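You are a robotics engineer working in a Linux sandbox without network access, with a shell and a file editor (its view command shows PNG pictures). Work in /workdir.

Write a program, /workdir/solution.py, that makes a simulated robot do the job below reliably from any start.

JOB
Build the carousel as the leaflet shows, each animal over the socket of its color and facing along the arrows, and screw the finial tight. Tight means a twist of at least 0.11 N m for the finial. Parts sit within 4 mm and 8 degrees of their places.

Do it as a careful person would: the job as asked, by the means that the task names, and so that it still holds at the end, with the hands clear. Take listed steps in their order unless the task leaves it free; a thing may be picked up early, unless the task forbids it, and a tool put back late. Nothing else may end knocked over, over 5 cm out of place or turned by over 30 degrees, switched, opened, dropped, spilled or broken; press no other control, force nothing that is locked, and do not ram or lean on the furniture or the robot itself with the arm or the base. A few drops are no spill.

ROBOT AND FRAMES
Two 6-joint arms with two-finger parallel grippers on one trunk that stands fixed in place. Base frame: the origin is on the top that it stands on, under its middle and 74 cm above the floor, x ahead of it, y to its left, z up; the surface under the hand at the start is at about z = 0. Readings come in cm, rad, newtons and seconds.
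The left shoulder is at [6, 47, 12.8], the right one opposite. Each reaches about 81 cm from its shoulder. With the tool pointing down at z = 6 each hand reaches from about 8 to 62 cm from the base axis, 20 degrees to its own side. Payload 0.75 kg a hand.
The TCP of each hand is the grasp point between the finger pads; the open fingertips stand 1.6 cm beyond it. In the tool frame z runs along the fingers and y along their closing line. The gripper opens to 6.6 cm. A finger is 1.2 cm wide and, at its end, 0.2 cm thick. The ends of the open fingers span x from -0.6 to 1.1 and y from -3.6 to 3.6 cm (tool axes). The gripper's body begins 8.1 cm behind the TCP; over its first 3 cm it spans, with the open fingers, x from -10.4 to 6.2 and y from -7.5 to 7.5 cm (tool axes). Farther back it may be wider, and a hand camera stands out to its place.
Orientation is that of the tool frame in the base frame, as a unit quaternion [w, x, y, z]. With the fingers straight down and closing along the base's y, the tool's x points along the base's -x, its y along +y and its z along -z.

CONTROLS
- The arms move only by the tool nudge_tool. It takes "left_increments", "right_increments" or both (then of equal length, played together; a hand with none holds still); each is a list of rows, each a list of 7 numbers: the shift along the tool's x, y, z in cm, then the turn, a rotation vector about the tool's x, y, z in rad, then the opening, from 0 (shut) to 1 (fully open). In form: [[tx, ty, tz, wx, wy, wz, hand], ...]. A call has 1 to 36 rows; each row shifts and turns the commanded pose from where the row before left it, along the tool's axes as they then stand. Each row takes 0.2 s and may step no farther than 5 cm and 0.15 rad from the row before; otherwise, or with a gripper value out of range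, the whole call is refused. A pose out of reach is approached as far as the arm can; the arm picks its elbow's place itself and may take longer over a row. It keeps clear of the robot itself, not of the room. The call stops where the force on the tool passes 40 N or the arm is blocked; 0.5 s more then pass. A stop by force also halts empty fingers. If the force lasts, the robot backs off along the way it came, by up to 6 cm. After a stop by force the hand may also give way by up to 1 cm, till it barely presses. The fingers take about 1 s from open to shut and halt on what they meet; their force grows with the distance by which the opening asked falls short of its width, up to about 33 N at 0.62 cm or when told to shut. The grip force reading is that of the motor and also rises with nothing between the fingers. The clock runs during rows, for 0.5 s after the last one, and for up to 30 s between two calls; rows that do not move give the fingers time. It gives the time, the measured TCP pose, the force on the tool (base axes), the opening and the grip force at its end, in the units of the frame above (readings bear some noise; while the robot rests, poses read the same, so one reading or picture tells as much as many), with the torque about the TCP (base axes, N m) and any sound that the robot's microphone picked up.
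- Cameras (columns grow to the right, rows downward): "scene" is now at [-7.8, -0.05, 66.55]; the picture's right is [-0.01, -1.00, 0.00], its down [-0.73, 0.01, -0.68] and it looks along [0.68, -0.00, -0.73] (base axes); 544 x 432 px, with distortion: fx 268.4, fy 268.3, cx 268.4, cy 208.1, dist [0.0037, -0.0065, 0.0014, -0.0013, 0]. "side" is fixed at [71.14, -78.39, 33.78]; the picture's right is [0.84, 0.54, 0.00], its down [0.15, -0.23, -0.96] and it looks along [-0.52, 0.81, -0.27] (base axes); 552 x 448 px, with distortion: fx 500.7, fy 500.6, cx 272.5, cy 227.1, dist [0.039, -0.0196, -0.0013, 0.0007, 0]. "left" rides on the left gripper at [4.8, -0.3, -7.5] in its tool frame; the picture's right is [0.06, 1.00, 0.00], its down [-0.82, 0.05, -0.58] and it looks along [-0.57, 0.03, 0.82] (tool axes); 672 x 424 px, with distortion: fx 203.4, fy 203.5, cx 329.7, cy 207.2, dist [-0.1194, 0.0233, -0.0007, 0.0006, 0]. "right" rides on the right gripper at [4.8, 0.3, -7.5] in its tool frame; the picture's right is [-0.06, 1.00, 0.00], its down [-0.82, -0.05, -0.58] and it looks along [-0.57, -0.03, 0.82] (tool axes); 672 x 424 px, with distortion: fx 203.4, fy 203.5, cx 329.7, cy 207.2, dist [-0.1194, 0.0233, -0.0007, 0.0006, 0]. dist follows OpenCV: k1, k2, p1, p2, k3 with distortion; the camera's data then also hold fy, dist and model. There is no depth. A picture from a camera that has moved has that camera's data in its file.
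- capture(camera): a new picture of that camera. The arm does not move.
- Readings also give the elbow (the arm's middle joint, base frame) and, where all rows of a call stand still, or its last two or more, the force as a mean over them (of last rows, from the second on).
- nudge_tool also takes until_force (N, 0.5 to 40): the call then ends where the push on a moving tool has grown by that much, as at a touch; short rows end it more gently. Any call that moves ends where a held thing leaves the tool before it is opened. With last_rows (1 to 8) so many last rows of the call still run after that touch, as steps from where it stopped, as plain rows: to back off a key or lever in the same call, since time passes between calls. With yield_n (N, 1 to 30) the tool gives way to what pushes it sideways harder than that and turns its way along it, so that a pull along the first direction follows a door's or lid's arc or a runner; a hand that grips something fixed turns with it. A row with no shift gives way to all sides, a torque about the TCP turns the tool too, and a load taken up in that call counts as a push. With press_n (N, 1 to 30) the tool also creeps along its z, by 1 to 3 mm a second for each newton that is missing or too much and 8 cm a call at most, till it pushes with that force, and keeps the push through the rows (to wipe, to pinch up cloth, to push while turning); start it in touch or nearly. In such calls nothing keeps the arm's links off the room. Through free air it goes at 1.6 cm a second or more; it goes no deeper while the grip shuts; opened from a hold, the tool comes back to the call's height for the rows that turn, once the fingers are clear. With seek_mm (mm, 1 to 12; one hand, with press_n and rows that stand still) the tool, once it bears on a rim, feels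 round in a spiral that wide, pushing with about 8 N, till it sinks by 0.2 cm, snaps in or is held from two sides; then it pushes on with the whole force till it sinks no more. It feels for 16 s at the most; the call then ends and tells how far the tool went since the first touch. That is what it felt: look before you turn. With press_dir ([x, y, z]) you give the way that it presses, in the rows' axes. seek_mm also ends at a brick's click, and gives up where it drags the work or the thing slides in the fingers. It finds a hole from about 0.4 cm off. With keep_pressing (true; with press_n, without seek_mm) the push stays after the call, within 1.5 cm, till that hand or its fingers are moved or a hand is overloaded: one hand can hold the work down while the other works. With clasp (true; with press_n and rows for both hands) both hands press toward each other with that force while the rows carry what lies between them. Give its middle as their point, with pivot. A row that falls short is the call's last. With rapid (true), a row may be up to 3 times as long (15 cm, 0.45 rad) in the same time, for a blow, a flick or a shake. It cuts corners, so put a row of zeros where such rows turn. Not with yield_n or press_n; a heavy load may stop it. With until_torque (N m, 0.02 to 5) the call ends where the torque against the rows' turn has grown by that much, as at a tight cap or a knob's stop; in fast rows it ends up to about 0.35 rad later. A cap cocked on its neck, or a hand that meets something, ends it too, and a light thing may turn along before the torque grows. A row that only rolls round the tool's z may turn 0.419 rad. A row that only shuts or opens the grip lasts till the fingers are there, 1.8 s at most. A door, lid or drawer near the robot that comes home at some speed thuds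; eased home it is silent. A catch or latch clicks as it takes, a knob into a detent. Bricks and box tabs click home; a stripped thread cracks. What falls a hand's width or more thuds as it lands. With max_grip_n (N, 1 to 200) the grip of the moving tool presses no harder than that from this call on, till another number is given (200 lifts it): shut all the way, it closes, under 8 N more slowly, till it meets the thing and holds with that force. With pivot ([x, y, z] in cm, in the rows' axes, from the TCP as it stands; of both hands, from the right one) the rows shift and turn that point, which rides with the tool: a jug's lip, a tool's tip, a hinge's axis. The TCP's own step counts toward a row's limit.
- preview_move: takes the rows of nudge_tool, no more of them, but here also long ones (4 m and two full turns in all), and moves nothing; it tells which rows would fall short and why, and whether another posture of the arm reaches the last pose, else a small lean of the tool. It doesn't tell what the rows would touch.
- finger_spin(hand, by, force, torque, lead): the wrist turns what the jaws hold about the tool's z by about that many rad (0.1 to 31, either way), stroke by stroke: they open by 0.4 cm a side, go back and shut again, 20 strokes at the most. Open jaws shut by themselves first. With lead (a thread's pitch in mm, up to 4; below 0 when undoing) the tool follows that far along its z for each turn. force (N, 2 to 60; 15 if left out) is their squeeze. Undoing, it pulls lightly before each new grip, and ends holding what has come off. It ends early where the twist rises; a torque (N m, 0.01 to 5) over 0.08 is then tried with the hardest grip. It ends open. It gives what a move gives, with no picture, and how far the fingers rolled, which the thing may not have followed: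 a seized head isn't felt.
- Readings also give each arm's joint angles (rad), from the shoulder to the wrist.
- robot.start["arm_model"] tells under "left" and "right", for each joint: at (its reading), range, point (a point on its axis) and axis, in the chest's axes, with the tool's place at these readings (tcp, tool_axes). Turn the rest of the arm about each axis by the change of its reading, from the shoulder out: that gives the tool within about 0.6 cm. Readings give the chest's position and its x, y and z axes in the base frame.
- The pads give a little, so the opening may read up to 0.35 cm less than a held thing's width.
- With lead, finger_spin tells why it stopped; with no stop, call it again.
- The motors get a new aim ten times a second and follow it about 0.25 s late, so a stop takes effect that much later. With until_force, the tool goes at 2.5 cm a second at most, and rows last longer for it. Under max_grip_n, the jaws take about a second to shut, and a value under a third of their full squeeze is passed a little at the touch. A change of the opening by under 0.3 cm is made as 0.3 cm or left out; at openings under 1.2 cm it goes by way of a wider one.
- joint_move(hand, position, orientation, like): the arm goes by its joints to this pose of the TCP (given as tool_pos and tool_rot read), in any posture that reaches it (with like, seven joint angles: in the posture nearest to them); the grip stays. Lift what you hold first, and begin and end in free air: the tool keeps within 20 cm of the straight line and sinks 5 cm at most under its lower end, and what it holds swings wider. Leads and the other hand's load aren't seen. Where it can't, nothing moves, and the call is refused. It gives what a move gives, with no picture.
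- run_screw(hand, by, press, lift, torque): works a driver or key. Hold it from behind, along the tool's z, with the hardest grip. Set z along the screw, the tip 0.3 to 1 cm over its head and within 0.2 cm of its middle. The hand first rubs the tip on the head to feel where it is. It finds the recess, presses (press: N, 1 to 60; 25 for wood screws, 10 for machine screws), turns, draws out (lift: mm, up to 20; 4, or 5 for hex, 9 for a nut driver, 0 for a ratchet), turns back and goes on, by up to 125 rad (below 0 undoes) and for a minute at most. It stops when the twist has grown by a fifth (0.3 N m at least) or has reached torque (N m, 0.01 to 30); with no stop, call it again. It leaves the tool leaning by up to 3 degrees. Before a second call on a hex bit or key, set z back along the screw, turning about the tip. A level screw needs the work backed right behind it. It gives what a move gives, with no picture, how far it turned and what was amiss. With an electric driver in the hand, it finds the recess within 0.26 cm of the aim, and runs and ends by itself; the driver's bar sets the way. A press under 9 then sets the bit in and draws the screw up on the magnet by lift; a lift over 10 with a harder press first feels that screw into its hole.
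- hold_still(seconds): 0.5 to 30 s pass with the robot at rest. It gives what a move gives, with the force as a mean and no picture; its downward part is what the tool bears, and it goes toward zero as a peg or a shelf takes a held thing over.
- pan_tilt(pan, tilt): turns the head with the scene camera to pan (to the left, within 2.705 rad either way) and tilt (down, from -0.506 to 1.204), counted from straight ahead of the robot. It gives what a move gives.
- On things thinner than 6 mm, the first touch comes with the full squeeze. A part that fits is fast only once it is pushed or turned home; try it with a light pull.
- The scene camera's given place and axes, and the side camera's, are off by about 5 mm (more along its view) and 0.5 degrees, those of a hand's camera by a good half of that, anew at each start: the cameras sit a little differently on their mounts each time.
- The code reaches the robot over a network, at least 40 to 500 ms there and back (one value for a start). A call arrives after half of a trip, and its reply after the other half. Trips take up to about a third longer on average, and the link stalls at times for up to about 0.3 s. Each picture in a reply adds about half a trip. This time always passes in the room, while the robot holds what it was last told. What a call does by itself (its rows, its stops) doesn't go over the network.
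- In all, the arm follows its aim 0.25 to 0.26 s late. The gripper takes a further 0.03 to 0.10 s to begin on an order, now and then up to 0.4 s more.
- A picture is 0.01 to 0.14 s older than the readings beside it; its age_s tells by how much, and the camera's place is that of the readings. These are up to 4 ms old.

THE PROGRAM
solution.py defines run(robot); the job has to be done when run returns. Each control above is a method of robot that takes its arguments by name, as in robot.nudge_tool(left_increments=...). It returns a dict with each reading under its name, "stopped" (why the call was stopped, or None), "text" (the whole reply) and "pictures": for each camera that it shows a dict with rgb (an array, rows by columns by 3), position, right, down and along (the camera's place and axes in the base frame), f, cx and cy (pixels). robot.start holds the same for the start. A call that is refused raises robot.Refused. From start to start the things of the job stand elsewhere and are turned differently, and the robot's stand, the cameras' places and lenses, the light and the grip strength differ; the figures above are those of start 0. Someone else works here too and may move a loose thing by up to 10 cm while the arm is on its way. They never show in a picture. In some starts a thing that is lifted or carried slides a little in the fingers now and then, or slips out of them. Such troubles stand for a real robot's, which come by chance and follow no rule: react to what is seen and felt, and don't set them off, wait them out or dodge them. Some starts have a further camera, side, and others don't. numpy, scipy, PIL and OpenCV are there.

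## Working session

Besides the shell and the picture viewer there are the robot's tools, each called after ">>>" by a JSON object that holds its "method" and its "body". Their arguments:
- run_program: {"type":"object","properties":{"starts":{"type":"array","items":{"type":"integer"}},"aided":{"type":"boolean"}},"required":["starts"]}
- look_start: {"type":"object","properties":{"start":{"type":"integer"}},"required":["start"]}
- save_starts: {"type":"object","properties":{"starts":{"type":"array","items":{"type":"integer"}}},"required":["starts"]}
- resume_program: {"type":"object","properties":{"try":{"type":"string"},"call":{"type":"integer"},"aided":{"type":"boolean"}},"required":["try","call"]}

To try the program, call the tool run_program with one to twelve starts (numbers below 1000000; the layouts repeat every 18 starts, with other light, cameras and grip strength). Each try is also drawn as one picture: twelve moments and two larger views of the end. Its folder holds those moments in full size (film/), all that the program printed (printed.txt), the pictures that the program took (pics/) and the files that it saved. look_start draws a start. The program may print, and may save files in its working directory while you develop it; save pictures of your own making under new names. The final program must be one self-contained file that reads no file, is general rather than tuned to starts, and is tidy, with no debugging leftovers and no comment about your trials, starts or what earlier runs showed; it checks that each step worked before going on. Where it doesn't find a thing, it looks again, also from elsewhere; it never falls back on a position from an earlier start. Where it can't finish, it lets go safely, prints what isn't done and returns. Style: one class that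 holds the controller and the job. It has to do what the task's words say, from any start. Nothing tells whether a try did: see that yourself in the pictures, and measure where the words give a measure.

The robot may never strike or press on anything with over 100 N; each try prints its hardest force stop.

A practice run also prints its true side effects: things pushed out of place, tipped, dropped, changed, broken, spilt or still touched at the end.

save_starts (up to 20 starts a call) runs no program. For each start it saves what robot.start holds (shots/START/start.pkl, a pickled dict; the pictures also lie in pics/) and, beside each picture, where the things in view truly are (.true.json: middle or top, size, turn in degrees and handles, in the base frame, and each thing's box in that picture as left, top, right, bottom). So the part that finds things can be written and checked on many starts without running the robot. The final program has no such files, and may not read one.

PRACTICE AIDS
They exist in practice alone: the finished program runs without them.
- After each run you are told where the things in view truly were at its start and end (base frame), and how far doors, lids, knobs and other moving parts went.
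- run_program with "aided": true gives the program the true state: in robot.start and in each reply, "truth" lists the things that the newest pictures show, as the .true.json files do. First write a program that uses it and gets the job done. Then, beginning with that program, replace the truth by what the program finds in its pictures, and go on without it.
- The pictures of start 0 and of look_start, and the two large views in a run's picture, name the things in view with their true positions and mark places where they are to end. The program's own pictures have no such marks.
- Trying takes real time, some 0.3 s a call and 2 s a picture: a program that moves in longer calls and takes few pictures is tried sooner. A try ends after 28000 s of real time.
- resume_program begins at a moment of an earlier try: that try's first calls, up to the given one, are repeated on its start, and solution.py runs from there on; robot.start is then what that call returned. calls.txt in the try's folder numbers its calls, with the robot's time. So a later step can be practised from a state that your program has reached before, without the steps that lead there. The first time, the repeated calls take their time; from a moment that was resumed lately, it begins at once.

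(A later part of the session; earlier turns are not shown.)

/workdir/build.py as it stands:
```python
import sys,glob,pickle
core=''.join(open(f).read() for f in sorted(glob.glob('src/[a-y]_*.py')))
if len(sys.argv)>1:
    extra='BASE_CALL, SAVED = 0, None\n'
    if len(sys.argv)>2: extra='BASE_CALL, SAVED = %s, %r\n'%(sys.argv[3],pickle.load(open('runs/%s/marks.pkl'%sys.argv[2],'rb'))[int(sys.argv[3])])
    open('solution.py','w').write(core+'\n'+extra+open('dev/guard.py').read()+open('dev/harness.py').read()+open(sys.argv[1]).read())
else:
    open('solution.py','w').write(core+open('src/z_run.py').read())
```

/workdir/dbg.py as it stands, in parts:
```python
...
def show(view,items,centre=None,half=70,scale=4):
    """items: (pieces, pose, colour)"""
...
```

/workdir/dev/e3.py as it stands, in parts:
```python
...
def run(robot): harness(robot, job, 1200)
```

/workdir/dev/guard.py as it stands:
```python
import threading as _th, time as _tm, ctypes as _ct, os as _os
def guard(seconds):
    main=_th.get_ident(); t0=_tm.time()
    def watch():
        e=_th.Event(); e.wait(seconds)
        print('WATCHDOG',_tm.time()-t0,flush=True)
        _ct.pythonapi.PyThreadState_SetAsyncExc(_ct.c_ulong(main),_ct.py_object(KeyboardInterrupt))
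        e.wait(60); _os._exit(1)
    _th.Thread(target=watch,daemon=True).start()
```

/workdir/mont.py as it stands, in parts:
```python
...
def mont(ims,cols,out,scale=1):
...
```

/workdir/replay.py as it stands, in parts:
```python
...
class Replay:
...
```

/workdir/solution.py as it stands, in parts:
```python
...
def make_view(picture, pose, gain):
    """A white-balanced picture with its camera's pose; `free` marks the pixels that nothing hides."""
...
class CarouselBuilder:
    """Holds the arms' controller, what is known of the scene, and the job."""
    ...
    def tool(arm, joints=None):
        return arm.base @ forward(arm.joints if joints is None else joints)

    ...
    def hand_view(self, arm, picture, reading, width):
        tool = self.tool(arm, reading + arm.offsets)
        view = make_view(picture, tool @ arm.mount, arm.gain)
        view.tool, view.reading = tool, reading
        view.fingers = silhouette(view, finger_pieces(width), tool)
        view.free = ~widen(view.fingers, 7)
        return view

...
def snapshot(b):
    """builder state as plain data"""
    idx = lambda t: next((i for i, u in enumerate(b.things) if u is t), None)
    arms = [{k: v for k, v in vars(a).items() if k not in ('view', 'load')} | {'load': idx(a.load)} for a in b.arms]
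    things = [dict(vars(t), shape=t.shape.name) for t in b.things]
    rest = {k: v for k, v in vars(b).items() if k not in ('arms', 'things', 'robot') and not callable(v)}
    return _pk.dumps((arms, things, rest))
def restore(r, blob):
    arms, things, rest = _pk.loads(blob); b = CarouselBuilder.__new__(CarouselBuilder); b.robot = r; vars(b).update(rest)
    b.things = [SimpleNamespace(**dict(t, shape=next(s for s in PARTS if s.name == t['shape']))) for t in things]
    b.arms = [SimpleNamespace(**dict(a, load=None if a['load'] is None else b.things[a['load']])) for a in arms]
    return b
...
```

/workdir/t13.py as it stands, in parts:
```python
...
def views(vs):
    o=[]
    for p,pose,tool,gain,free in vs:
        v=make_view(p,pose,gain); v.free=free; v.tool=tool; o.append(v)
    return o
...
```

```bash
cd /workdir && cp runs/009_start4/solution.py v/sol009.py && cat > t24.py <<'E'
# replay a run with its own program, collecting views
import sys,importlib.util,io,contextlib,pickle,numpy as np
from replay import Replay
def collect(d):
    sp=importlib.util.spec_from_file_location('old',d+'/solution.py'); M=importlib.util.module_from_spec(sp); sp.loader.exec_module(M)
    out=[]; L=M.CarouselBuilder.look; H=M.CarouselBuilder.head_view
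    def look(b,arm):
        v=L(b,arm); f=sys._getframe(1).f_code.co_name
        out.append(dict(call=M.BASE_CALL+len(b.robot.log),by=f,picture=v.picture,reading=v.reading,arm=arm.name,width=arm.width,state=M.snapshot(b))); return v
    def head(b):
        v=H(b); out.append(dict(call=M.BASE_CALL+len(b.robot.log),by='head',picture=v.picture,pose=v.pose,free=v.free.copy(),state=M.snapshot(b))); return v
    M.CarouselBuilder.look=look; M.CarouselBuilder.head_view=head; M.guard=lambda s:None
    with contextlib.redirect_stdout(io.StringIO()): M.run(Replay(d))
    pickle.dump(out,open(d+'/views.pkl','wb')); return out
def load(d):
    import os,solution as S
    d='runs/'+d; out=pickle.load(open(d+'/views.pkl','rb')) if os.path.exists(d+'/views.pkl') else collect(d); V={}
    first=next((o for o in out if o['by'] not in('calibrate',)),out[-1])
    for o in out:
        b=S.restore(None,(first if o['by']=='calibrate' else o)['state'])
        if o['by']=='head': v=S.make_view(o['picture'],o['pose'],b.head_gain); v.free=o['free']
        else: arm=next(a for a in b.arms if a.name==o['arm']); v=b.hand_view(arm,o['picture'],o['reading'],o['width']); v.arm=arm
        v.b=b; v.by=o['by']; v.call=o['call']; V[o['call']]=v
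    return V
if __name__=='__main__':
    V=load(sys.argv[1]); print([(c,v.by) for c,v in V.items()])
E
python3 build.py dev/e3.py; time python3 t24.py 009_start4
cat > t25.py <<'E'
from t24 import *; from dbg import *; from solution import *
V=load(sys.argv[1]); ims=[]
for c in map(int,sys.argv[2:]):
    v=V[c]; a=v.arm
    im=show(v,[(a.load.shape.pieces,v.tool@a.hold,(0,255,0))] if a.load else [],(336,190),100,2.25); cv2.putText(im,str(c),(5,20),0,.7,(0,255,255),2); ims.append(im)
mont(ims,4,'v/a.png')
E
python3 t25.py 009_start4 57 62 65 67 75 78 93 96 144 146 189 191
```

```text
[(8, 'calibrate'), (10, 'calibrate'), (12, 'calibrate'), (14, 'calibrate'), (16, 'calibrate'), (19, 'calibrate'), (21, 'calibrate'), (23, 'calibrate'), (26, 'calibrate'), (28, 'calibrate'), (30, 'calibrate'), (32, 'calibrate'), (35, 'calibrate'), (38, 'calibrate'), (40, 'calibrate'), (42, 'calibrate'), (44, 'head'), (46, 'examine'), (48, 'examine'), (50, 'examine'), (52, 'examine'), (54, 'examine'), (57, 'pick'), (62, 'feel'), (65, 'feel'), (67, 'feel'), (75, 'feel'), (78, 'insert'), (79, 'head'), (81, 'examine'), (83, 'examine'), (85, 'pick'), (90, 'feel'), (93, 'feel'), (96, 'feel'), (118, 'feel'), (121, 'insert'), (122, 'head'), (124, 'examine'), (126, 'examine'), (128, 'examine'), (130, 'examine'), (132, 'pick'), (141, 'feel'), (144, 'feel'), (146, 'feel'), (158, 'feel'), (161, 'insert'), (162, 'head'), (165, 'pick'), (171, 'feel'), (174, 'feel'), (176, 'feel'), (180, 'feel'), (183, 'insert'), (184, 'head'), (186, 'examine'), (188, 'examine'), (190, 'examine'), (192, 'examine'), (194, 'pick'), (199, 'feel'), (201, 'feel'), (204, 'feel'), (307, 'feel'), (310, 'insert'), (311, 'head'), (313, 'pick'), (318, 'feel'), (320, 'feel'), (325, 'feel'), (338, 'feel'), (341, 'insert')]
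real	0m20.861s
user	0m23.528s
sys	0m1.128s
Traceback (most recent call last):
  File "/workdir/t25.py", line 4, in <module>
    v=V[c]; a=v.arm
      ~^^^
KeyError: 189
```

```bash
cd /workdir && wc -l src/*.py dev/*.py && cat src/a_geom.py src/b_parts.py
```

```text
  131 src/a_geom.py
  210 src/b_parts.py
  342 src/c_vision.py
  302 src/d_motion.py
  127 src/e_find.py
  130 src/f_plan.py
  132 src/g_work.py
   32 dev/base0.py
   10 dev/e1.py
   17 dev/e2.py
   42 dev/e3.py
   17 dev/e4.py
    9 dev/guard.py
   39 dev/harness.py
   42 dev/kin.py
   52 dev/vis0.py
 1634 total
"""Builds the toy carousel with two arms, guided by the head and hand cameras.

Lengths are in cm and angles in rad. Poses are 4x4 matrices, alone or in stacks.
"""
from functools import cache
from itertools import product
from types import SimpleNamespace

import cv2
import numpy as np
from scipy.optimize import least_squares
from scipy.spatial import ConvexHull
from scipy.spatial.transform import Rotation

# ------------------------------------------------------------------ geometry

X, Y, Z = 0, 1, 2
DEG = np.pi / 180
UP = np.array([0.0, 0.0, 1.0])


def turn(axis, angle):
    angle = np.asarray(angle, float)
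    pose = np.tile(np.eye(4), angle.shape + (1, 1))
    i, j = (axis + 1) % 3, (axis + 2) % 3
    pose[..., i, i] = pose[..., j, j] = np.cos(angle)
    pose[..., j, i] = np.sin(angle)
    pose[..., i, j] = -np.sin(angle)
    return pose


def shift(offset):
    offset = np.asarray(offset, float)
    pose = np.tile(np.eye(4), offset.shape[:-1] + (1, 1))
    pose[..., :3, 3] = offset
    return pose


def twist(step):
    """The pose given by a shift and a rotation vector."""
    pose = shift(step[:3])
    pose[:3, :3] = Rotation.from_rotvec(step[3:6]).as_matrix()
    return pose


def untwist(pose):
    return np.r_[pose[:3, 3], Rotation.from_matrix(pose[:3, :3]).as_rotvec()]


def inverse(pose):
    result = np.array(pose)
    result[..., :3, :3] = np.swapaxes(pose[..., :3, :3], -1, -2)
    result[..., :3, 3:] = -result[..., :3, :3] @ pose[..., :3, 3:]
    return result


def carry(pose, points):
    return np.asarray(points, float) @ np.swapaxes(pose[..., :3, :3], -1, -2) + pose[..., None, :3, 3]


def spot_of(pose, point):
    return pose[..., :3, :3] @ np.asarray(point, float) + pose[..., :3, 3]


def length(vectors):
    return np.linalg.norm(vectors, axis=-1)


def unit(vectors):
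    return vectors / (length(vectors)[..., None] + 1e-12)


def wrap(angle):
    return (angle + np.pi) % (2 * np.pi) - np.pi


def heading(vector):
    return np.arctan2(vector[..., 1], vector[..., 0])


def lean_of(pose):
    return np.arccos(np.clip(pose[..., 2, 2], -1, 1))


def aim(azimuth, tilt, roll=np.pi):
    """A tool pointing down, then tilted toward an azimuth. At roll pi the camera is on top."""
    return turn(Z, azimuth) @ turn(Y, np.pi - np.asarray(tilt)) @ turn(Z, roll)


# ---------------------------------------------------------------- kinematics

UPPER_ARM, FOREARM, HAND = (5.955, 0, 30), 30.0, 19.99
UPPER_LENGTH, UPPER_BEND = np.hypot(5.955, 30), np.arctan2(5.955, 30)
LOWEST = np.array([-3.05, -1.81, 0.035, -3.05, 0.12, -3.05])
HIGHEST = np.array([3.05, 1.22, 3.1, 3.05, 2.199, 3.05])
WRIST_REACH = 60.0
CAMERA_MOUNT = {"left": shift([4.75, -0.28, -7.54]) @ turn(Z, -3.46 * DEG) @ turn(Y, -35 * DEG) @ turn(Z, 90 * DEG),
                "right": shift([4.75, 0.28, -7.54]) @ turn(Z, 3.46 * DEG) @ turn(Y, -35 * DEG) @ turn(Z, 90 * DEG)}


def forward(joints):
    """The tool's pose, counted from the shoulder."""
    q = np.moveaxis(joints, -1, 0)
    return (turn(Z, q[0]) @ turn(Y, q[1]) @ shift(UPPER_ARM) @ turn(Y, q[2]) @ shift(FOREARM * UP)
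            @ turn(Z, q[3]) @ turn(Y, q[4]) @ turn(Z, q[5]) @ shift(HAND * UP))


def bend(radius, height):
    """Shoulder and elbow angles that bring the wrist to a radius and a height."""
    cosine = (radius ** 2 + height ** 2 - UPPER_LENGTH ** 2 - FOREARM ** 2) / (2 * UPPER_LENGTH * FOREARM)
    elbow = np.arccos(np.clip(cosine, -1, 1))
    inner = np.arctan2(FOREARM * np.sin(elbow), UPPER_LENGTH + FOREARM * np.cos(elbow))
    return np.arctan2(radius, height) - inner - UPPER_BEND, elbow + UPPER_BEND


def unbend(joints):
    """The wrist's radius and height."""
    upper, fore = joints[..., 1] + UPPER_BEND, joints[..., 1] + joints[..., 2]
    return UPPER_LENGTH * np.sin(upper) + FOREARM * np.sin(fore), UPPER_LENGTH * np.cos(upper) + FOREARM * np.cos(fore)


def backward(pose):
    """Joint angles for a tool pose counted from the shoulder; a pose out of reach stretches the arm."""
    wrist = spot_of(pose, -HAND * UP)
    waist = heading(wrist)
    shoulder, elbow = bend(length(wrist[..., :2]), wrist[..., 2])
    rest = inverse(turn(Z, waist) @ turn(Y, shoulder + elbow)) @ pose
    return np.stack([waist, shoulder, elbow, heading(rest[..., :3, 2]), lean_of(rest),
                     np.arctan2(rest[..., 2, 1], -rest[..., 2, 0])], -1)


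# ------------------------------------------------------------------- the kit
# The world's origin lies on the table under the mast, with the axes of the work board.
# A part's origin is the lower end of its bore, with z along the bore and x toward an animal's nose.

BOARD_TOP, BASE_TOP, MAST_TOP = 1.2, 2.6, 19.9
SOCKET_CIRCLE, SOCKET_FLOOR, SOCKET_TOP, BORE = 5.8, 0.8, 2.2, 0.45
SOCKET_PAINTS = ("blue", "pink", "green", "yellow")


def lathe(profile, middle=(0, 0, 0), sides=28):
    """The corners of a convex turned piece, from (radius, height) pairs."""
    angles = np.arange(sides) * 2 * np.pi / sides
    return np.array([(r * np.cos(a), r * np.sin(a), z) for r, z in profile for a in angles]) + middle


def barrel(radius, height, chamfer, sides=28):
    return lathe([(radius - chamfer, 0), (radius, chamfer), (radius, height - chamfer), (radius - chamfer, height)], sides=sides)


def slab(profile, thickness=1.6):
    return np.array([(x, y, z) for x, z in profile for y in (-thickness / 2, thickness / 2)])


def block(low, high):
    return np.array(list(product(*zip(low, high))), float)


def solid(corners, rounded=False, pose=np.eye(4)):
    """The box or upright cylinder around some corners, for keeping clear of them."""
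    low, high = corners.min(0), corners.max(0)
    return SimpleNamespace(pose=pose @ shift((low + high) / 2), half=(high - low) / 2, rounded=rounded)


def rim(paint, height, facing, middle=(0, 0, 0), radius=BORE):
    """The edge of a bore that opens upward (facing 1) or downward (-1)."""
    return SimpleNamespace(paint=paint, points=lathe([(radius, 0)], middle, 20) + np.outer(height, UP), facing=facing)


def make_shape(name, coats, grips=(), rims=(), rounded=True, two_ended=False, patch=None, count=1):
    """`coats` lists the convex pieces by paint; a grip is a width, its middle, its direction and a cost."""
    pieces = [piece for coat in coats.values() for piece in coat]
    corners = np.concatenate(pieces)
    return SimpleNamespace(name=name, count=count, area=ConvexHull(corners).area / 4 if grips else 0,
                           coats=coats, patch=patch or next(iter(coats)), pieces=pieces, corners=corners,
                           middle=(corners.min(0) + corners.max(0)) / 2, height=corners[:, 2].max(),
                           radius=length(corners[:, :2]).max(), grips=grips, rims=rims, rounded=rounded,
                           two_ended=two_ended)


def across(width, heights):
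    """Grips across the bore, the better the earlier."""
    return [(width, (0, 0, height), np.eye(4), 0.15 * k) for k, height in enumerate(heights)]


def spool(name, paint, radius, height, chamfer, heights, **traits):
    return make_shape(name, {paint: [barrel(radius, height, chamfer)]}, across(2 * radius, heights),
                      [rim(paint, 0, -1), rim(paint, height, 1)], two_ended=True, **traits)


def animal(name, paint, profile, pieces, ends):
    """A figure sawn to a profile; `ends` are pairs of profile points by which it can be taken while it lies flat."""
    profile, grips = np.array(profile), across(1.6, (1.5, 2.0))
    for first, second in np.array(ends):
        (x, z), (dx, dz) = (first + second) / 2, second - first
        grips.append((np.hypot(dx, dz), (x, 0, z), turn(Y, -np.arctan2(dz, dx)) @ turn(Z, np.pi / 2), 2.5))
    back = profile[(np.abs(profile[:, 0]) < 1.3) & (profile[:, 1] > 2) & (profile[:, 1] < 3.1)]
    top = np.interp(lathe([(BORE, 0)], sides=20)[:, 0], *back[back[:, 0].argsort()].T)
    return make_shape(name, {paint: [slab(profile[list(piece)]) for piece in pieces]}, grips,
                      [rim(paint, 0, -1), rim(paint, top, 1)], rounded=False)


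def socket_spot(paint):
    return spot_of(turn(Z, SOCKET_PAINTS.index(paint) * np.pi / 2), (SOCKET_CIRCLE, 0, 0))


BOARD = make_shape("board", {"board": [block((-12, -42, BOARD_TOP), (19, 42, BOARD_TOP))]})
BASE = make_shape("base", {"purple": [lathe([(8.5, BOARD_TOP), (8.5, BASE_TOP)], sides=64)]})
MAST = make_shape("mast", {"": [lathe([(0.4, BASE_TOP), (0.4, MAST_TOP)])]})
WASHER = spool("washer", "brass", 1.6, 0.4, 0.04, (0.2,), patch="yellow")
PLATFORM = make_shape("platform", {"wood": [barrel(8.2, SOCKET_FLOOR, 0.1, 64), lathe([(1.4, SOCKET_FLOOR), (1.4, 3.0)])],
                                   **{paint: [lathe([(1.0, SOCKET_FLOOR), (1.0, SOCKET_TOP)], socket_spot(paint))]
                                      for paint in SOCKET_PAINTS}}, across(2.8, (2.1,)),
                      [rim("wood", 3.0, 1), *(rim(paint, SOCKET_TOP, 1, socket_spot(paint), 0.42) for paint in SOCKET_PAINTS)])
SOCKETS = {paint: make_shape("socket", {paint: [lathe([(1.0, SOCKET_FLOOR), (1.0, SOCKET_TOP)])]},
                             rims=[rim(paint, SOCKET_TOP, 1, radius=0.42)]) for paint in SOCKET_PAINTS}
TEAL_DRUM = spool("teal drum", "teal", 1.5, 3.6, 0.15, (1.8, 2.6, 1.0))
YELLOW_DRUM = spool("yellow drum", "yellow", 1.5, 3.6, 0.15, (1.8, 2.6, 1.0))
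POLE = make_shape("pole", {"white": [barrel(0.4, 9.2, 0.1)]}, across(0.8, (6.0, 7.5, 4.6)), two_ended=True, count=4)
SHORT_BEAD = spool("short bead", "red", 0.95, 1.2, 0.2, (0.6, 0.85), count=2)
LONG_BEAD = spool("long bead", "purple", 0.95, 2.8, 0.2, (1.4, 2.0), count=2)
CANOPY = make_shape("canopy", {"striped": [lathe([(8.8, 0), (8.8, 0.85), (1.3, 2.6)], sides=48)],
                               "red": [lathe([(1.3, 2.6), (1.3, 4.2)])]},
                    across(2.6, (3.5, 3.8)), [rim("red", 4.2, 1)], patch="red")
RING = spool("crown ring", "blue", 1.4, 1.2, 0.2, (0.6, 0.85))
FINIAL = make_shape("finial", {"orange": [lathe([(0.92, 0), (1.33, 0.35), (1.45, 1.0), (1.46, 1.5), (1.32, 2.0),
                                                 (1.04, 2.4), (0.65, 2.65), (0.2, 2.8)])]},
                    across(2.9, (1.3,)), [rim("orange", 0, -1, radius=0.43)])
RABBIT = animal("rabbit", "pink",
                [(-1.8, 0), (1.55, 0), (1.7, 1.3), (2.45, 1.55), (2.5, 2.0), (2.2, 2.35), (1.9, 2.65), (1.55, 3.8), (1.1, 3.8),
                 (1.0, 2.65), (0.6, 2.2), (-0.8, 2.35), (-1.65, 1.75), (-2.1, 1.2), (-2.6, 1.1), (-2.6, 0.6), (-2.05, 0.5)],
                [(0, 1, 2, 10, 11, 12, 13, 16), (2, 3, 4, 5, 6, 9, 10), (6, 7, 8, 9), (13, 14, 15, 16)],
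                [((-2.6, 1.3), (2.5, 1.3)), ((-0.3, 0), (-0.3, 2.35))])
DUCK = animal("duck", "yellow",
              [(-1.6, 0), (1.4, 0), (2.1, 0.65), (2.05, 1.45), (1.65, 2.05), (2.05, 2.55), (2.55, 2.75), (2.05, 3.1), (1.85, 3.5),
               (1.2, 3.7), (0.7, 3.3), (0.75, 2.15), (-1.25, 2.1), (-2.3, 2.5), (-2.55, 2.5), (-2.35, 0.8)],
              [(0, 1, 2, 3, 4, 11, 12, 15), (4, 5, 7, 8, 9, 10, 11), (5, 6, 7), (12, 13, 14, 15)],
              [((-2.55, 2.4), (2.55, 2.4)), ((-0.4, 0), (-0.4, 2.15))])
WHALE = animal("whale", "blue",
               [(-1.0, 0), (1.95, 0), (2.6, 0.6), (2.55, 1.75), (1.95, 2.55), (0.8, 2.75), (-0.65, 2.25), (-1.4, 1.6), (-1.75, 2.05),
                (-1.4, 2.9), (-2.05, 2.8), (-2.55, 3.0), (-2.45, 2.05), (-2.05, 0.65)],
               [(0, 1, 2, 3, 4, 5, 6, 7, 13), (7, 8, 12, 13), (8, 10, 11, 12), (8, 9, 10)],
               [((-2.55, 1.8), (2.6, 1.8)), ((0.9, 0), (0.9, 2.75))])
SNAIL = animal("snail", "green",
               [(-2.35, 0), (1.85, 0), (2.25, 0.45), (2.25, 1.6), (2.65, 1.95), (2.45, 2.45), (1.7, 2.55), (1.45, 2.05), (1.5, 1.05),
                (1.2, 0.85), (1.0, 2.1), (0.4, 2.9), (-0.5, 3.05), (-1.45, 2.55), (-1.8, 1.55), (-1.65, 0.45)],
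               [(9, 10, 11, 12, 13, 14, 15), (0, 1, 2, 8, 9, 15), (2, 3, 7, 8), (3, 4, 5, 6, 7)],
               [((-1.8, 1.8), (2.65, 1.8)), ((-0.3, 0), (-0.3, 3.05))])
SMALL_PARTS = (WASHER, TEAL_DRUM, YELLOW_DRUM, SHORT_BEAD, LONG_BEAD, RABBIT, DUCK, SNAIL, WHALE, RING, FINIAL)
PARTS = (*SMALL_PARTS, PLATFORM, CANOPY, POLE)
LEAFLET = carry(shift([20.8, 0, 0]) @ turn(Y, -60 * DEG), block((0, -21, -0.5), (30, 22, 0)))
RACK_SPOTS = [(x, 36.5, BOARD_TOP) for x in (-5.5, 0.5, 6.5, 12.5)]
FLOORS = [solid(block((-99, -99, -9), (99, 99, 0))), solid(block((-12, -42, -1), (19, 42, BOARD_TOP)))]
FIXTURES = [solid(BASE.corners, True), solid(MAST.corners, True),
            solid(block((-7.6, 35.3, 0), (14.6, 37.7, 3.2))), solid(block((-9.3, 11.7, 0), (-7.7, 13.3, 2.0))),
            solid(block((0, -21, -0.5), (30, 22, 0)), pose=shift([20.8, 0, 0]) @ turn(Y, -60 * DEG)),
            *(solid(block((8.3, -2, 0), (9.6, 2, 2.2)), pose=turn(Z, k * np.pi / 2 + np.pi / 4)) for k in range(4))]

# ---------------------------------------------------------------- the gripper

# sections of a finger: z, x from and to, y from and to (counted from half the opening)
FINGER = np.array([(-8.0, -2.5, 2.8, 0.7, 3.0), (-6.0, -2.5, 2.8, 0.7, 2.6), (-4.0, -1.9, 2.1, 0.55, 1.8),
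                   (-2.0, -1.25, 1.6, 0.3, 1.1), (0.0, -0.6, 1.1, 0.05, 0.4), (1.6, -0.25, 0.9, 0.0, 0.22)])
WIDEST = 6.6


def finger_balls():
    balls = []
    for z in (1.48, 0.9, 0.3, -0.4, -1.2, -2.1, -3.1, -4.2, -5.5, -7.0):
        back, front, inner, outer = (np.interp(z, FINGER[:, 0], FINGER[:, k]) for k in range(1, 5))
        radius = (outer - inner) / 2
        count = 3 if z > 0.5 else 4
        balls += [(x, inner + radius, z, radius) for x in np.linspace(back + radius, front - radius, count)]
    return np.array(balls)


FINGER_BALLS = finger_balls()
BODY_BALLS = np.array([(x, y, -9.8, 2.1) for x in (-1.6, 1.6) for y in np.linspace(-6.1, 6.1, 6)]
                      + [(4.8, y, z, 1.6) for y in (-0.4, 0.4) for z in (-7.7, -9.5)]
                      + [(x, y, z, 1.6) for x in (-7, -10.1) for y in (-1.1, 1.1) for z in (-10.5, -12.6)]
                      + [(-4.5, 0, -12, 2.5)] + [(0, 0, z, 4.2) for z in (-13, -16.5, -20)])


def hand_balls(opening):
    """Balls (x, y, z, radius) that cover the gripper."""
    finger = FINGER_BALLS + [0, opening / 2, 0, 0]
    return np.concatenate([finger, finger * [1, -1, 1, 1], BODY_BALLS])


def finger_pieces(opening):
    rings = [np.array([(x, y + opening / 2, z) for x in (back, front) for y in (inner, outer)])
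             for z, back, front, inner, outer in FINGER]
    return [np.concatenate(pair) * [1, side, 1] for pair in zip(rings, rings[1:]) for side in (1, -1)]


def distance(solids, points, horizon=9.0):
    """How far points are from the solids, up to a horizon."""
    flat = points.reshape(-1, 3)
    nearest = np.full(len(flat), horizon)
    low, high = flat.min(0, initial=np.inf), flat.max(0, initial=-np.inf)
    for body in solids:
        middle, extent = body.pose[:3, 3], np.abs(body.pose[:3, :3]) @ body.half + horizon
        if np.all((middle + extent > low) & (middle - extent < high)):
            near = np.flatnonzero(np.abs(flat[:, 1] - middle[1]) < extent[1])
            near = near[(np.abs(flat[near, 0] - middle[0]) < extent[0]) & (np.abs(flat[near, 2] - middle[2]) < extent[2])]
            local = np.abs((flat[near] - middle) @ body.pose[:3, :3])
            gaps = np.c_[length(local[:, :2]), local[:, 2]] - body.half[::2] if body.rounded else local - body.half
            nearest[near] = np.minimum(nearest[near], length(np.maximum(gaps, 0)) + np.minimum(gaps.max(1), 0))
    return nearest.reshape(points.shape[:-1])



# points between the pads (x and z of the tool), each with its cost
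PINCHES = ((0.35, 1.0, 0.0), (0.3, 0.35, 0.1), (0.35, 1.25, 0.5), (0.05, 1.4, 2.5), (0.6, 1.4, 2.5))
SLACK = 1.3  # how much wider than a part the fingers open


@cache
def holds_of(name):
    """The ways to hold a part: its pose in the tool's frame, the width held, a cost, and a cost for threading it so."""
    shape = next(shape for shape in PARTS if shape.name == name)
    tilts = np.arange(-90, 90, 7.5) * DEG if shape.two_ended else np.arange(-180, 180, 7.5) * DEG
    sides = np.arange(24) * 15 * DEG if shape is PLATFORM else (0,) if shape.rounded else (0, np.pi)
    hulls = [ConvexHull(piece).equations for piece in shape.pieces]
    found = []
    for (width, middle, way, cost), (x, z, extra), side in product(shape.grips, PINCHES[:5 if shape is WASHER else 3], sides):
        tools, balls = shift(middle) @ way @ aim(side, tilts) @ shift([-x, 0, -z]), hand_balls(width + 0.2)
        points = carry(tools, balls[:, :3])
        gaps = np.min([(points @ hull[:, :3].T + hull[:, 3]).max(2) for hull in hulls], 0) - balls[:, 3]
        for tool in tools[np.all(gaps > np.where(balls[:, 2] < -8, 0.5, 0.0), 1)]:
            slant = np.arccos(unit(spot_of(tool, (4.75, 0, -7.54)))[2]) / DEG
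            found.append((inverse(tool), width, cost + extra, ((slant - 10) / 12) ** 2 if slant < 42 else np.inf))
    return SimpleNamespace(**dict(zip(("poses", "widths", "costs", "threading"), map(np.array, zip(*found)))))


def twins(shape):
    """The turns of a part that leave it the same."""
    if not shape.rounded or shape is PLATFORM:
        return np.eye(4)[None]
    spins = turn(Z, np.arange(24) * 15 * DEG)
    return np.r_[spins, shift(shape.height * UP) @ turn(Y, np.pi) @ spins] if shape.two_ended else spins
```

```bash
cd /workdir && cat src/c_vision.py
```

```text
# -------------------------------------------------------------------- vision

# hue, half its range, least saturation, least brightness
PAINTS = {"purple": (270, 26, 0.28, 0.10), "blue": (219, 16, 0.42, 0.14), "teal": (182, 20, 0.38, 0.13),
          "green": (125, 32, 0.28, 0.10), "yellow": (48, 15, 0.52, 0.20), "orange": (23, 11, 0.58, 0.22),
          "red": (0, 13, 0.48, 0.15), "pink": (332, 19, 0.30, 0.22), "wood": (35, 13, 0.32, 0.25)}
BOARD_COLOR = np.array([0.38, 0.405, 0.435])


def ramp(value):
    return np.clip(0.5 + value, 0, 1)


def picture_pose(picture):
    left, _, right = np.linalg.svd(np.stack([picture["right"], picture["down"], picture["along"]], 1))
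    pose = shift(picture["position"])
    pose[:3, :3] = left @ right
    return pose


def make_view(picture, pose, gain):
    """A white-balanced picture with its camera's pose; `free` marks the pixels that nothing hides."""
    rgb = picture["rgb"] / np.float32(255)
    rgb *= np.float32(gain) + rgb ** 3 * np.float32(gain.mean() - gain)  # highlights carry less of the cast
    return SimpleNamespace(rgb=rgb, hsv=cv2.cvtColor(cv2.GaussianBlur(rgb, (0, 0), 0.6), cv2.COLOR_RGB2HSV),
                           picture=picture, pose=pose, free=np.ones(rgb.shape[:2], bool), paints={},
                           focal=np.array([picture["f"], picture.get("fy", picture["f"])]),
                           middle=np.array([picture["cx"], picture["cy"]]),
                           lens=np.array(picture.get("dist", np.zeros(5)), float))


def pixels(view, points):
    """Where points given in the camera's axes show in the picture."""
    depth = np.maximum(points[..., 2], 1e-3)
    x, y = points[..., 0] / depth, points[..., 1] / depth
    k1, k2, p1, p2, k3 = view.lens
    square = np.minimum(x * x + y * y, 6)
    scale = 1 + square * (k1 + square * (k2 + square * k3))
    return view.middle + view.focal * np.stack([x * scale + 2 * p1 * x * y + p2 * (square + 2 * x * x),
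                                                y * scale + 2 * p2 * x * y + p1 * (square + 2 * y * y)], -1)


def project(view, points):
    return pixels(view, carry(inverse(view.pose), points))


def sight(view, spots):
    """Lines of sight through pixels, in the camera's axes and at depth one."""
    flat = ((np.asarray(spots, float) - view.middle) / view.focal).reshape(-1, 1, 2)
    flat = cv2.undistortPointsIter(flat, np.eye(3), view.lens, None, None, (3, 30, 1e-9))[:, 0]
    return np.c_[flat, np.ones(len(flat))]


def ground(view, spots, height):
    """The points at a height that show in these pixels."""
    rays, eye = sight(view, spots) @ view.pose[:3, :3].T, view.pose[:3, 3]
    return eye + rays * (height - eye[2]) / np.minimum(rays[:, 2:], -1e-3)


def paint_map(view, paint):
    """How much each pixel looks like a paint, from 0 to 1."""
    if paint not in view.paints:
        hue, saturation, value = np.moveaxis(view.hsv, 2, 0)
        if paint == "board":
            match = ramp((view.rgb[..., 2] - view.rgb[..., 0]) / (value + 0.05) / 0.08) * ramp((0.42 - saturation) / 0.1)
        elif paint == "white":
            match = ramp((value - 0.5) / 0.15) * ramp((0.16 - saturation) / 0.08)
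        elif paint == "brass":
            match = np.maximum(paint_map(view, "yellow"), ramp((value - 0.97) / 0.04))
        elif paint == "striped":
            match = np.maximum(paint_map(view, "red"), paint_map(view, "white"))
        else:
            middle, span, vivid, bright = PAINTS[paint]
            match = (ramp((span - np.abs((hue - middle + 180) % 360 - 180)) / 6)
                     * ramp((saturation - vivid) / 0.12) * ramp((value - bright) / 0.08))
        view.paints[paint] = match.astype(np.float32)
    return view.paints[paint]


def read_mask(mask, spots, border=4):
    """A mask's values at pixels; false near and beyond the picture's border."""
    spots = np.rint(spots)
    inside = np.all((spots >= border) & (spots < np.array(mask.shape[::-1]) - border), -1)
    inside[inside] = mask[spots[inside][:, 1].astype(int), spots[inside][:, 0].astype(int)] > 0
    return inside


def widen(mask, reach):
    disc = cv2.getStructuringElement(cv2.MORPH_ELLIPSE, (2 * reach + 1, 2 * reach + 1))
    return cv2.dilate(mask.astype(np.uint8), disc) > 0


def outline(view, corners, spacing):
    """Points along the outline of a convex piece, and the outline's direction at each, in the camera's axes."""
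    ahead = corners[corners[:, 2] > 0.3]
    if len(ahead) < 3:
        return np.zeros((0, 3)), np.zeros((0, 3))
    starts = ahead[cv2.convexHull(np.float32(ahead[:, :2] / ahead[:, 2:]), returnPoints=False)[:, 0]]
    ends = np.roll(starts, -1, 0)
    spans = np.minimum(length(pixels(view, ends) - pixels(view, starts)), 900) + 1e-6
    bounds = np.r_[0, np.cumsum(spans)]
    count = int(np.clip(bounds[-1] / spacing, 10, 300))
    marks = (np.arange(count) + 0.5) / count * bounds[-1]
    edge = np.searchsorted(bounds, marks) - 1
    share = (marks - bounds[edge]) / spans[edge]
    share = share * starts[edge, 2] / (share * starts[edge, 2] + (1 - share) * ends[edge, 2])
    along = (ends - starts)[edge]
    return starts[edge] + share[:, None] * along, unit(along)


def fill(mask, spots):
    if len(spots):
        cv2.fillPoly(mask, [np.int32(np.clip(spots, -4000, 4000) * 8)], 1, shift=3)


def silhouette(view, pieces, pose):
    """The pixels that convex pieces at a pose cover."""
    mask = np.zeros(view.free.shape, np.uint8)
    seen = inverse(view.pose) @ pose
    for corners in pieces:
        fill(mask, pixels(view, outline(view, carry(seen, corners), 2)[0]))
    return mask > 0


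def find_edges(view, spots, normals, paint, reach, hollow):
    """How far along each normal the paint ends or, if hollow, falls into shade, in pixels; and whether it does."""
    steps = np.arange(-reach - 3, reach + 3.1, 0.5)
    grid = np.float32(spots[:, None] + steps[:, None] * normals[:, None])
    colors = cv2.remap(view.rgb, grid, None, cv2.INTER_CUBIC)
    middle = np.arange(6, len(steps) - 6)
    change = colors[:, middle - 1] - colors[:, middle + 1]
    slope = np.maximum(change.sum(2) * 0.6, 0) if hollow else length(change)
    score = slope / (slope + 0.1) * np.exp(-0.5 * (steps[middle] / (reach + 1)) ** 2)
    if paint:
        match = cv2.remap(paint_map(view, paint), grid, None, cv2.INTER_LINEAR)
        match = (match + np.roll(match, 1, 1) + np.roll(match, -1, 1)) / 3
        score *= match[:, middle - 3] * (1 if hollow else 1 - match[:, middle + 4])
    best = middle[score.argmax(1)]
    across = colors[np.arange(len(best))[:, None], best[:, None] + np.arange(-4, 5)]
    step = across[:, 0] - across[:, -1]
    contrast = np.sum(step ** 2, 1) + 1e-6
    cover = np.clip(np.sum((across - across[:, -1:]) * step[:, None], 2) / contrast[:, None], -0.2, 1.2)
    offsets = steps[best] - 2.25 + 0.5 * cover.sum(1)
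    return offsets, (score.max(1) > 0.12) & (np.abs(offsets - steps[best]) < 1.1) & (contrast > 0.005)


def contours(view, shape, seen):
    """A shape's visible outlines and bore rims: points in the camera's axes, their pixels, normals, paint and kind."""
    curves = []
    for paint, pieces in shape.coats.items():
        outlines, covered = [outline(view, carry(seen, corners), 3) for corners in pieces], None
        if len(pieces) > 1:
            covered = np.zeros(view.free.shape, np.uint8)
            for points, _ in outlines:
                fill(covered, pixels(view, points))
        curves.append((*(np.concatenate(part) for part in zip(*outlines)), paint, covered, False))
    for bore in shape.rims:
        points = carry(seen, bore.points)
        if bore.facing * seen[:3, 2] @ unit(points.mean(0)) < -0.4:
            along = bore.facing * unit(np.roll(points, -1, 0) - np.roll(points, 1, 0))
            curves.append((points, along, bore.paint, None, True))
    for points, along, paint, covered, hollow in curves:
        spots = pixels(view, points)
        tangents = unit(pixels(view, points + 1e-3 * along) - spots)
        normals = np.stack([tangents[:, 1], -tangents[:, 0]], 1)
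        usable = read_mask(view.free, spots) & (length(points) < 2.4 * points[:, 2])
        if covered is not None:
            usable &= ~read_mask(covered, spots + 1.8 * normals)
        if usable.any():
            yield points[usable], spots[usable], normals[usable], paint, hollow


def match_contour(view, shape, seen, reach):
    """Pairs points on a shape's contour with edges in the picture; `seen` is its pose in the camera's axes."""
    found, tried = [(np.zeros((0, 3)), np.zeros((0, 2)), np.zeros(0))], 0
    for points, spots, normals, paint, hollow in contours(view, shape, seen):
        offsets, good = find_edges(view, spots, normals, paint, reach, hollow)
        found.append((carry(inverse(seen), points[good]), normals[good], (np.sum(spots * normals, 1) + offsets)[good]))
        tried += len(points)
    return *(np.concatenate(f) for f in zip(*found)), tried


def align(pairs, place, spread, reaches, start=None):
    """Fits parameters so that contours lie on the pictures' edges.

    `pairs` lists (view, shape); `place(parameters)` gives each shape's pose in its camera's axes;
    `spread` tells how far from zero each parameter is expected. Returns the parameters and the
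    share of the visible contour that lies on an edge.
    """
    spread = np.asarray(spread, float)
    values = np.zeros(len(spread)) if start is None else np.array(start, float)
    share = 0.0
    for reach in reaches:
        matches = [match_contour(view, shape, seen, reach) for (view, shape), seen in zip(pairs, place(values))]

        def misses(trial):
            return np.concatenate([np.sum(pixels(view, carry(seen, points)) * normals, 1) - edges
                                   for (view, _), seen, (points, normals, edges, _) in zip(pairs, place(trial), matches)])

        miss = misses(values)
        slopes = np.stack([(misses(values + 1e-4 * step) - miss) / 1e-4 for step in np.eye(len(values))], 1)
        for _ in range(3):
            weights = 1 / (1 + (4 * miss / reach) ** 2) / max(1, reach / 2)
            change = np.linalg.solve(slopes.T @ (slopes * weights[:, None]) + np.diag(spread ** -2),
                                     -slopes.T @ (miss * weights) - values / spread ** 2)
            values, miss = values + change, miss + slopes @ change
        share = np.sum(np.exp(-miss ** 2)) / max(12, sum(match[3] for match in matches))
    return values, share


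def fit_pose(views, shape, pose, spread, reaches=(6, 4, 3, 2, 2), pivot=None):
    """Refines a shape's pose; `spread` holds shifts along, then turns about the axes of `pivot`."""
    pivot = shift(spot_of(pose, shape.middle)) if pivot is None else pivot
    eyes, local = [inverse(view.pose) @ pivot for view in views], inverse(pivot) @ pose

    def place(step):
        moved = twist(step) @ local
        return [eye @ moved for eye in eyes]

    step, share = align([(view, shape) for view in views], place, spread, reaches)
    return pivot @ twist(step) @ local, share


def find_blobs(view, paint, least, allowed=True, bridge=0):
    """Masks of the connected patches of a paint, largest first; gaps up to twice `bridge` are closed."""
    painted = ~widen(~widen((paint_map(view, paint) > 0.5) & allowed, int(bridge)), int(bridge))
    count, labels, stats, _ = cv2.connectedComponentsWithStats(np.uint8(painted & view.free & allowed))
    areas = stats[:, cv2.CC_STAT_AREA]
    return [labels == k for k in sorted(range(1, count), key=lambda k: -areas[k])[:12] if areas[k] >= least]


def centroid(mask):
    return np.argwhere(mask).mean(0)[::-1]


def nearest_blob(view, paint, spot, size):
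    """The patch of a paint that best passes for a thing of a size near a spot, or None."""
    scale = view.focal[0] / length(spot - view.pose[:3, 3])
    middle = project(view, [spot])[0]
    blobs = [(length(centroid(blob) - middle) / scale + 0.5 * abs(np.log(blob.sum() / (size * scale) ** 2)), k, blob)
             for k, blob in enumerate(find_blobs(view, paint, 0.12 * (size * scale) ** 2, bridge=size * scale / 25))]
    return min(blobs)[2] if blobs and min(blobs)[0] < 3.5 + size / 4 else None


def tangent_planes(view, blob):
    """Planes through the camera that touch a patch all round, as normals and offsets."""
    rim = np.argwhere(widen(blob, 1) & ~blob)[:, ::-1]
    rays = unit(sight(view, rim) @ view.pose[:3, :3].T)
    middle = unit(rays.mean(0))
    across = unit(np.cross(middle, view.pose[:3, 1]))
    ways = carry(turn(Z, np.arange(24) * 15 * DEG), [(1, 0, 0)])[:, 0, :2] @ np.array([across, np.cross(middle, across)])
    reaches = rays @ ways.T / (rays @ middle)[:, None]
    normals = unit(ways - (reaches.max(0) - 0.5 / view.focal[0])[:, None] * middle)
    normals = normals[read_mask(view.free, rim[reaches.argmax(0)])]
    return normals, normals @ view.pose[:3, 3]


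def attitudes(shape):
    """Orientations that cover all the ways in which a part may stand, lie or lean."""
    if shape.radius > 5:
        return np.eye(4)[None]
    rings = [(lean, max(1, round(np.sin(lean * DEG) * 28))) for lean in range(0, 91 if shape.two_ended else 181, 15)]
    axes = np.concatenate([turn(Z, np.arange(count) * 2 * np.pi / count) @ turn(Y, lean * DEG) for lean, count in rings])
    spins = turn(Z, np.arange(1 if shape.rounded else 24) * 15 * DEG)
    return (axes[:, None] @ spins).reshape(-1, 4, 4)


def agreement(views, blobs, shape, pose):
    """How well a shape's silhouettes match the patches, from 0 to 1."""
    shares = []
    for view, blob in zip(views, blobs):
        drawn = silhouette(view, shape.pieces, pose) & view.free
        patch = np.zeros(blob.shape, np.uint8)
        cv2.drawContours(patch, cv2.findContours(np.uint8(blob), cv2.RETR_EXTERNAL, cv2.CHAIN_APPROX_SIMPLE)[0], -1, 1, -1)
        shares.append(np.sum(drawn & (patch > 0)) / np.sum(drawn | (patch > 0)))
    return np.mean(shares)


def coverage(view, shape, pose):
    """The share of a shape's silhouette that is in plain view, and the share of that which bears its paints."""
    drawn = silhouette(view, shape.pieces, pose)
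    visible = drawn & view.free
    painted = np.max([paint_map(view, paint)[visible] for paint in shape.coats], 0)
    return visible.sum() / max(1, drawn.sum()), painted.sum() / max(1, visible.sum())


def turn_to_sockets(views, pose):
    """Turns the platform's pose until its sockets lie on their colors."""
    poses = pose @ turn(Z, np.arange(180) * 2 * DEG)
    votes = np.zeros(len(poses))
    for view, paint in product(views, SOCKET_PAINTS):
        spots = carry(poses, lathe([(0.7, SOCKET_TOP)], socket_spot(paint), 8))
        votes += read_mask(paint_map(view, paint) > 0.5, project(view, spots)).sum(1)
    return poses[votes.argmax()]


def locate(views, shape, spot):
    """A part's pose near a spot, in whatever attitude, and how well it explains the views (0 to 1)."""
    size = np.prod(np.ptp(shape.corners, axis=0)) ** (1 / 3) if shape.radius < 5 else 1.4 * shape.radius
    found = [(view, nearest_blob(view, "brass" if shape is WASHER else shape.patch, spot, size)) for view in views]
    views, blobs = [view for view, blob in found if blob is not None], [blob for _, blob in found if blob is not None]
    if len(views) < 2:
        return None, 0.0
    normals, offsets = (np.concatenate(part) for part in zip(*map(tangent_planes, views, blobs)))
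    if len(normals) < 16:
        return None, 0.0
    turned = attitudes(shape)
    goals = offsets - np.array([(corners @ normals.T).max(0) for corners in carry(turned, shape.corners - shape.middle)])
    weights = np.ones(goals.shape)
    for _ in range(4):
        weighted = weights[..., None] * normals
        middles = np.linalg.solve(np.swapaxes(weighted, 1, 2) @ normals + 1e-3 * np.eye(3),
                                  (np.sum(weighted * goals[..., None], 1) + 1e-3 * spot)[..., None])[..., 0]
        weights = 1 / (1 + ((middles @ normals.T - goals) / 0.15) ** 2)
    misfit, best = -np.log(weights).mean(1), (None, 0.0)
    for _ in range(4 if shape.rounded else 10):
        k = misfit.argmin()
        if np.isinf(misfit[k]):
            break
        pose = shift(middles[k]) @ turned[k] @ shift(-shape.middle)
        if shape is PLATFORM:
            pose = turn_to_sockets(views, pose)
        pose, share = fit_pose(views, shape, pose, [0.5] * 3 + [0.3] * 3, (6, 4, 3, 2, 2))
        fit = coverage(views[0], shape, pose)[1] if shape.radius > 5 else agreement(views, blobs, shape, pose)
        best = max(best, (pose, (fit + share) / 2), key=lambda option: option[1])
        likeness = np.einsum("nij,ij->nj", turned[:, :3, :3], turned[k, :3, :3])
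        misfit[(likeness[:, 2] if shape.rounded else likeness.min(1)) > np.cos(25 * DEG)] = np.inf
    return best


def settle(views, shape, pose):
    """Takes a part that nearly stands or lies flat to do so, where the views bear that out."""
    middle, ways = spot_of(pose, shape.middle), pose[:3, :3].T
    ups = [ways[2], -ways[2], *([unit(UP - ways[2] * ways[2, 2])] if shape.rounded else [ways[1], -ways[1]])]
    up = max(ups, key=lambda way: way[2])
    if up[2] < np.cos(9 * DEG):
        return pose
    level = shift(middle) @ twist(np.r_[0, 0, 0, np.cross(up, UP)]) @ shift(-middle) @ pose
    level, share = fit_pose(views, shape, level, [0.3, 0.3, 0.3, 1e-4, 1e-4, 0.2], (3, 2, 2))
    return level if share > 0.85 * fit_pose(views, shape, pose, [1e-4] * 6, (2,))[1] else pose
```

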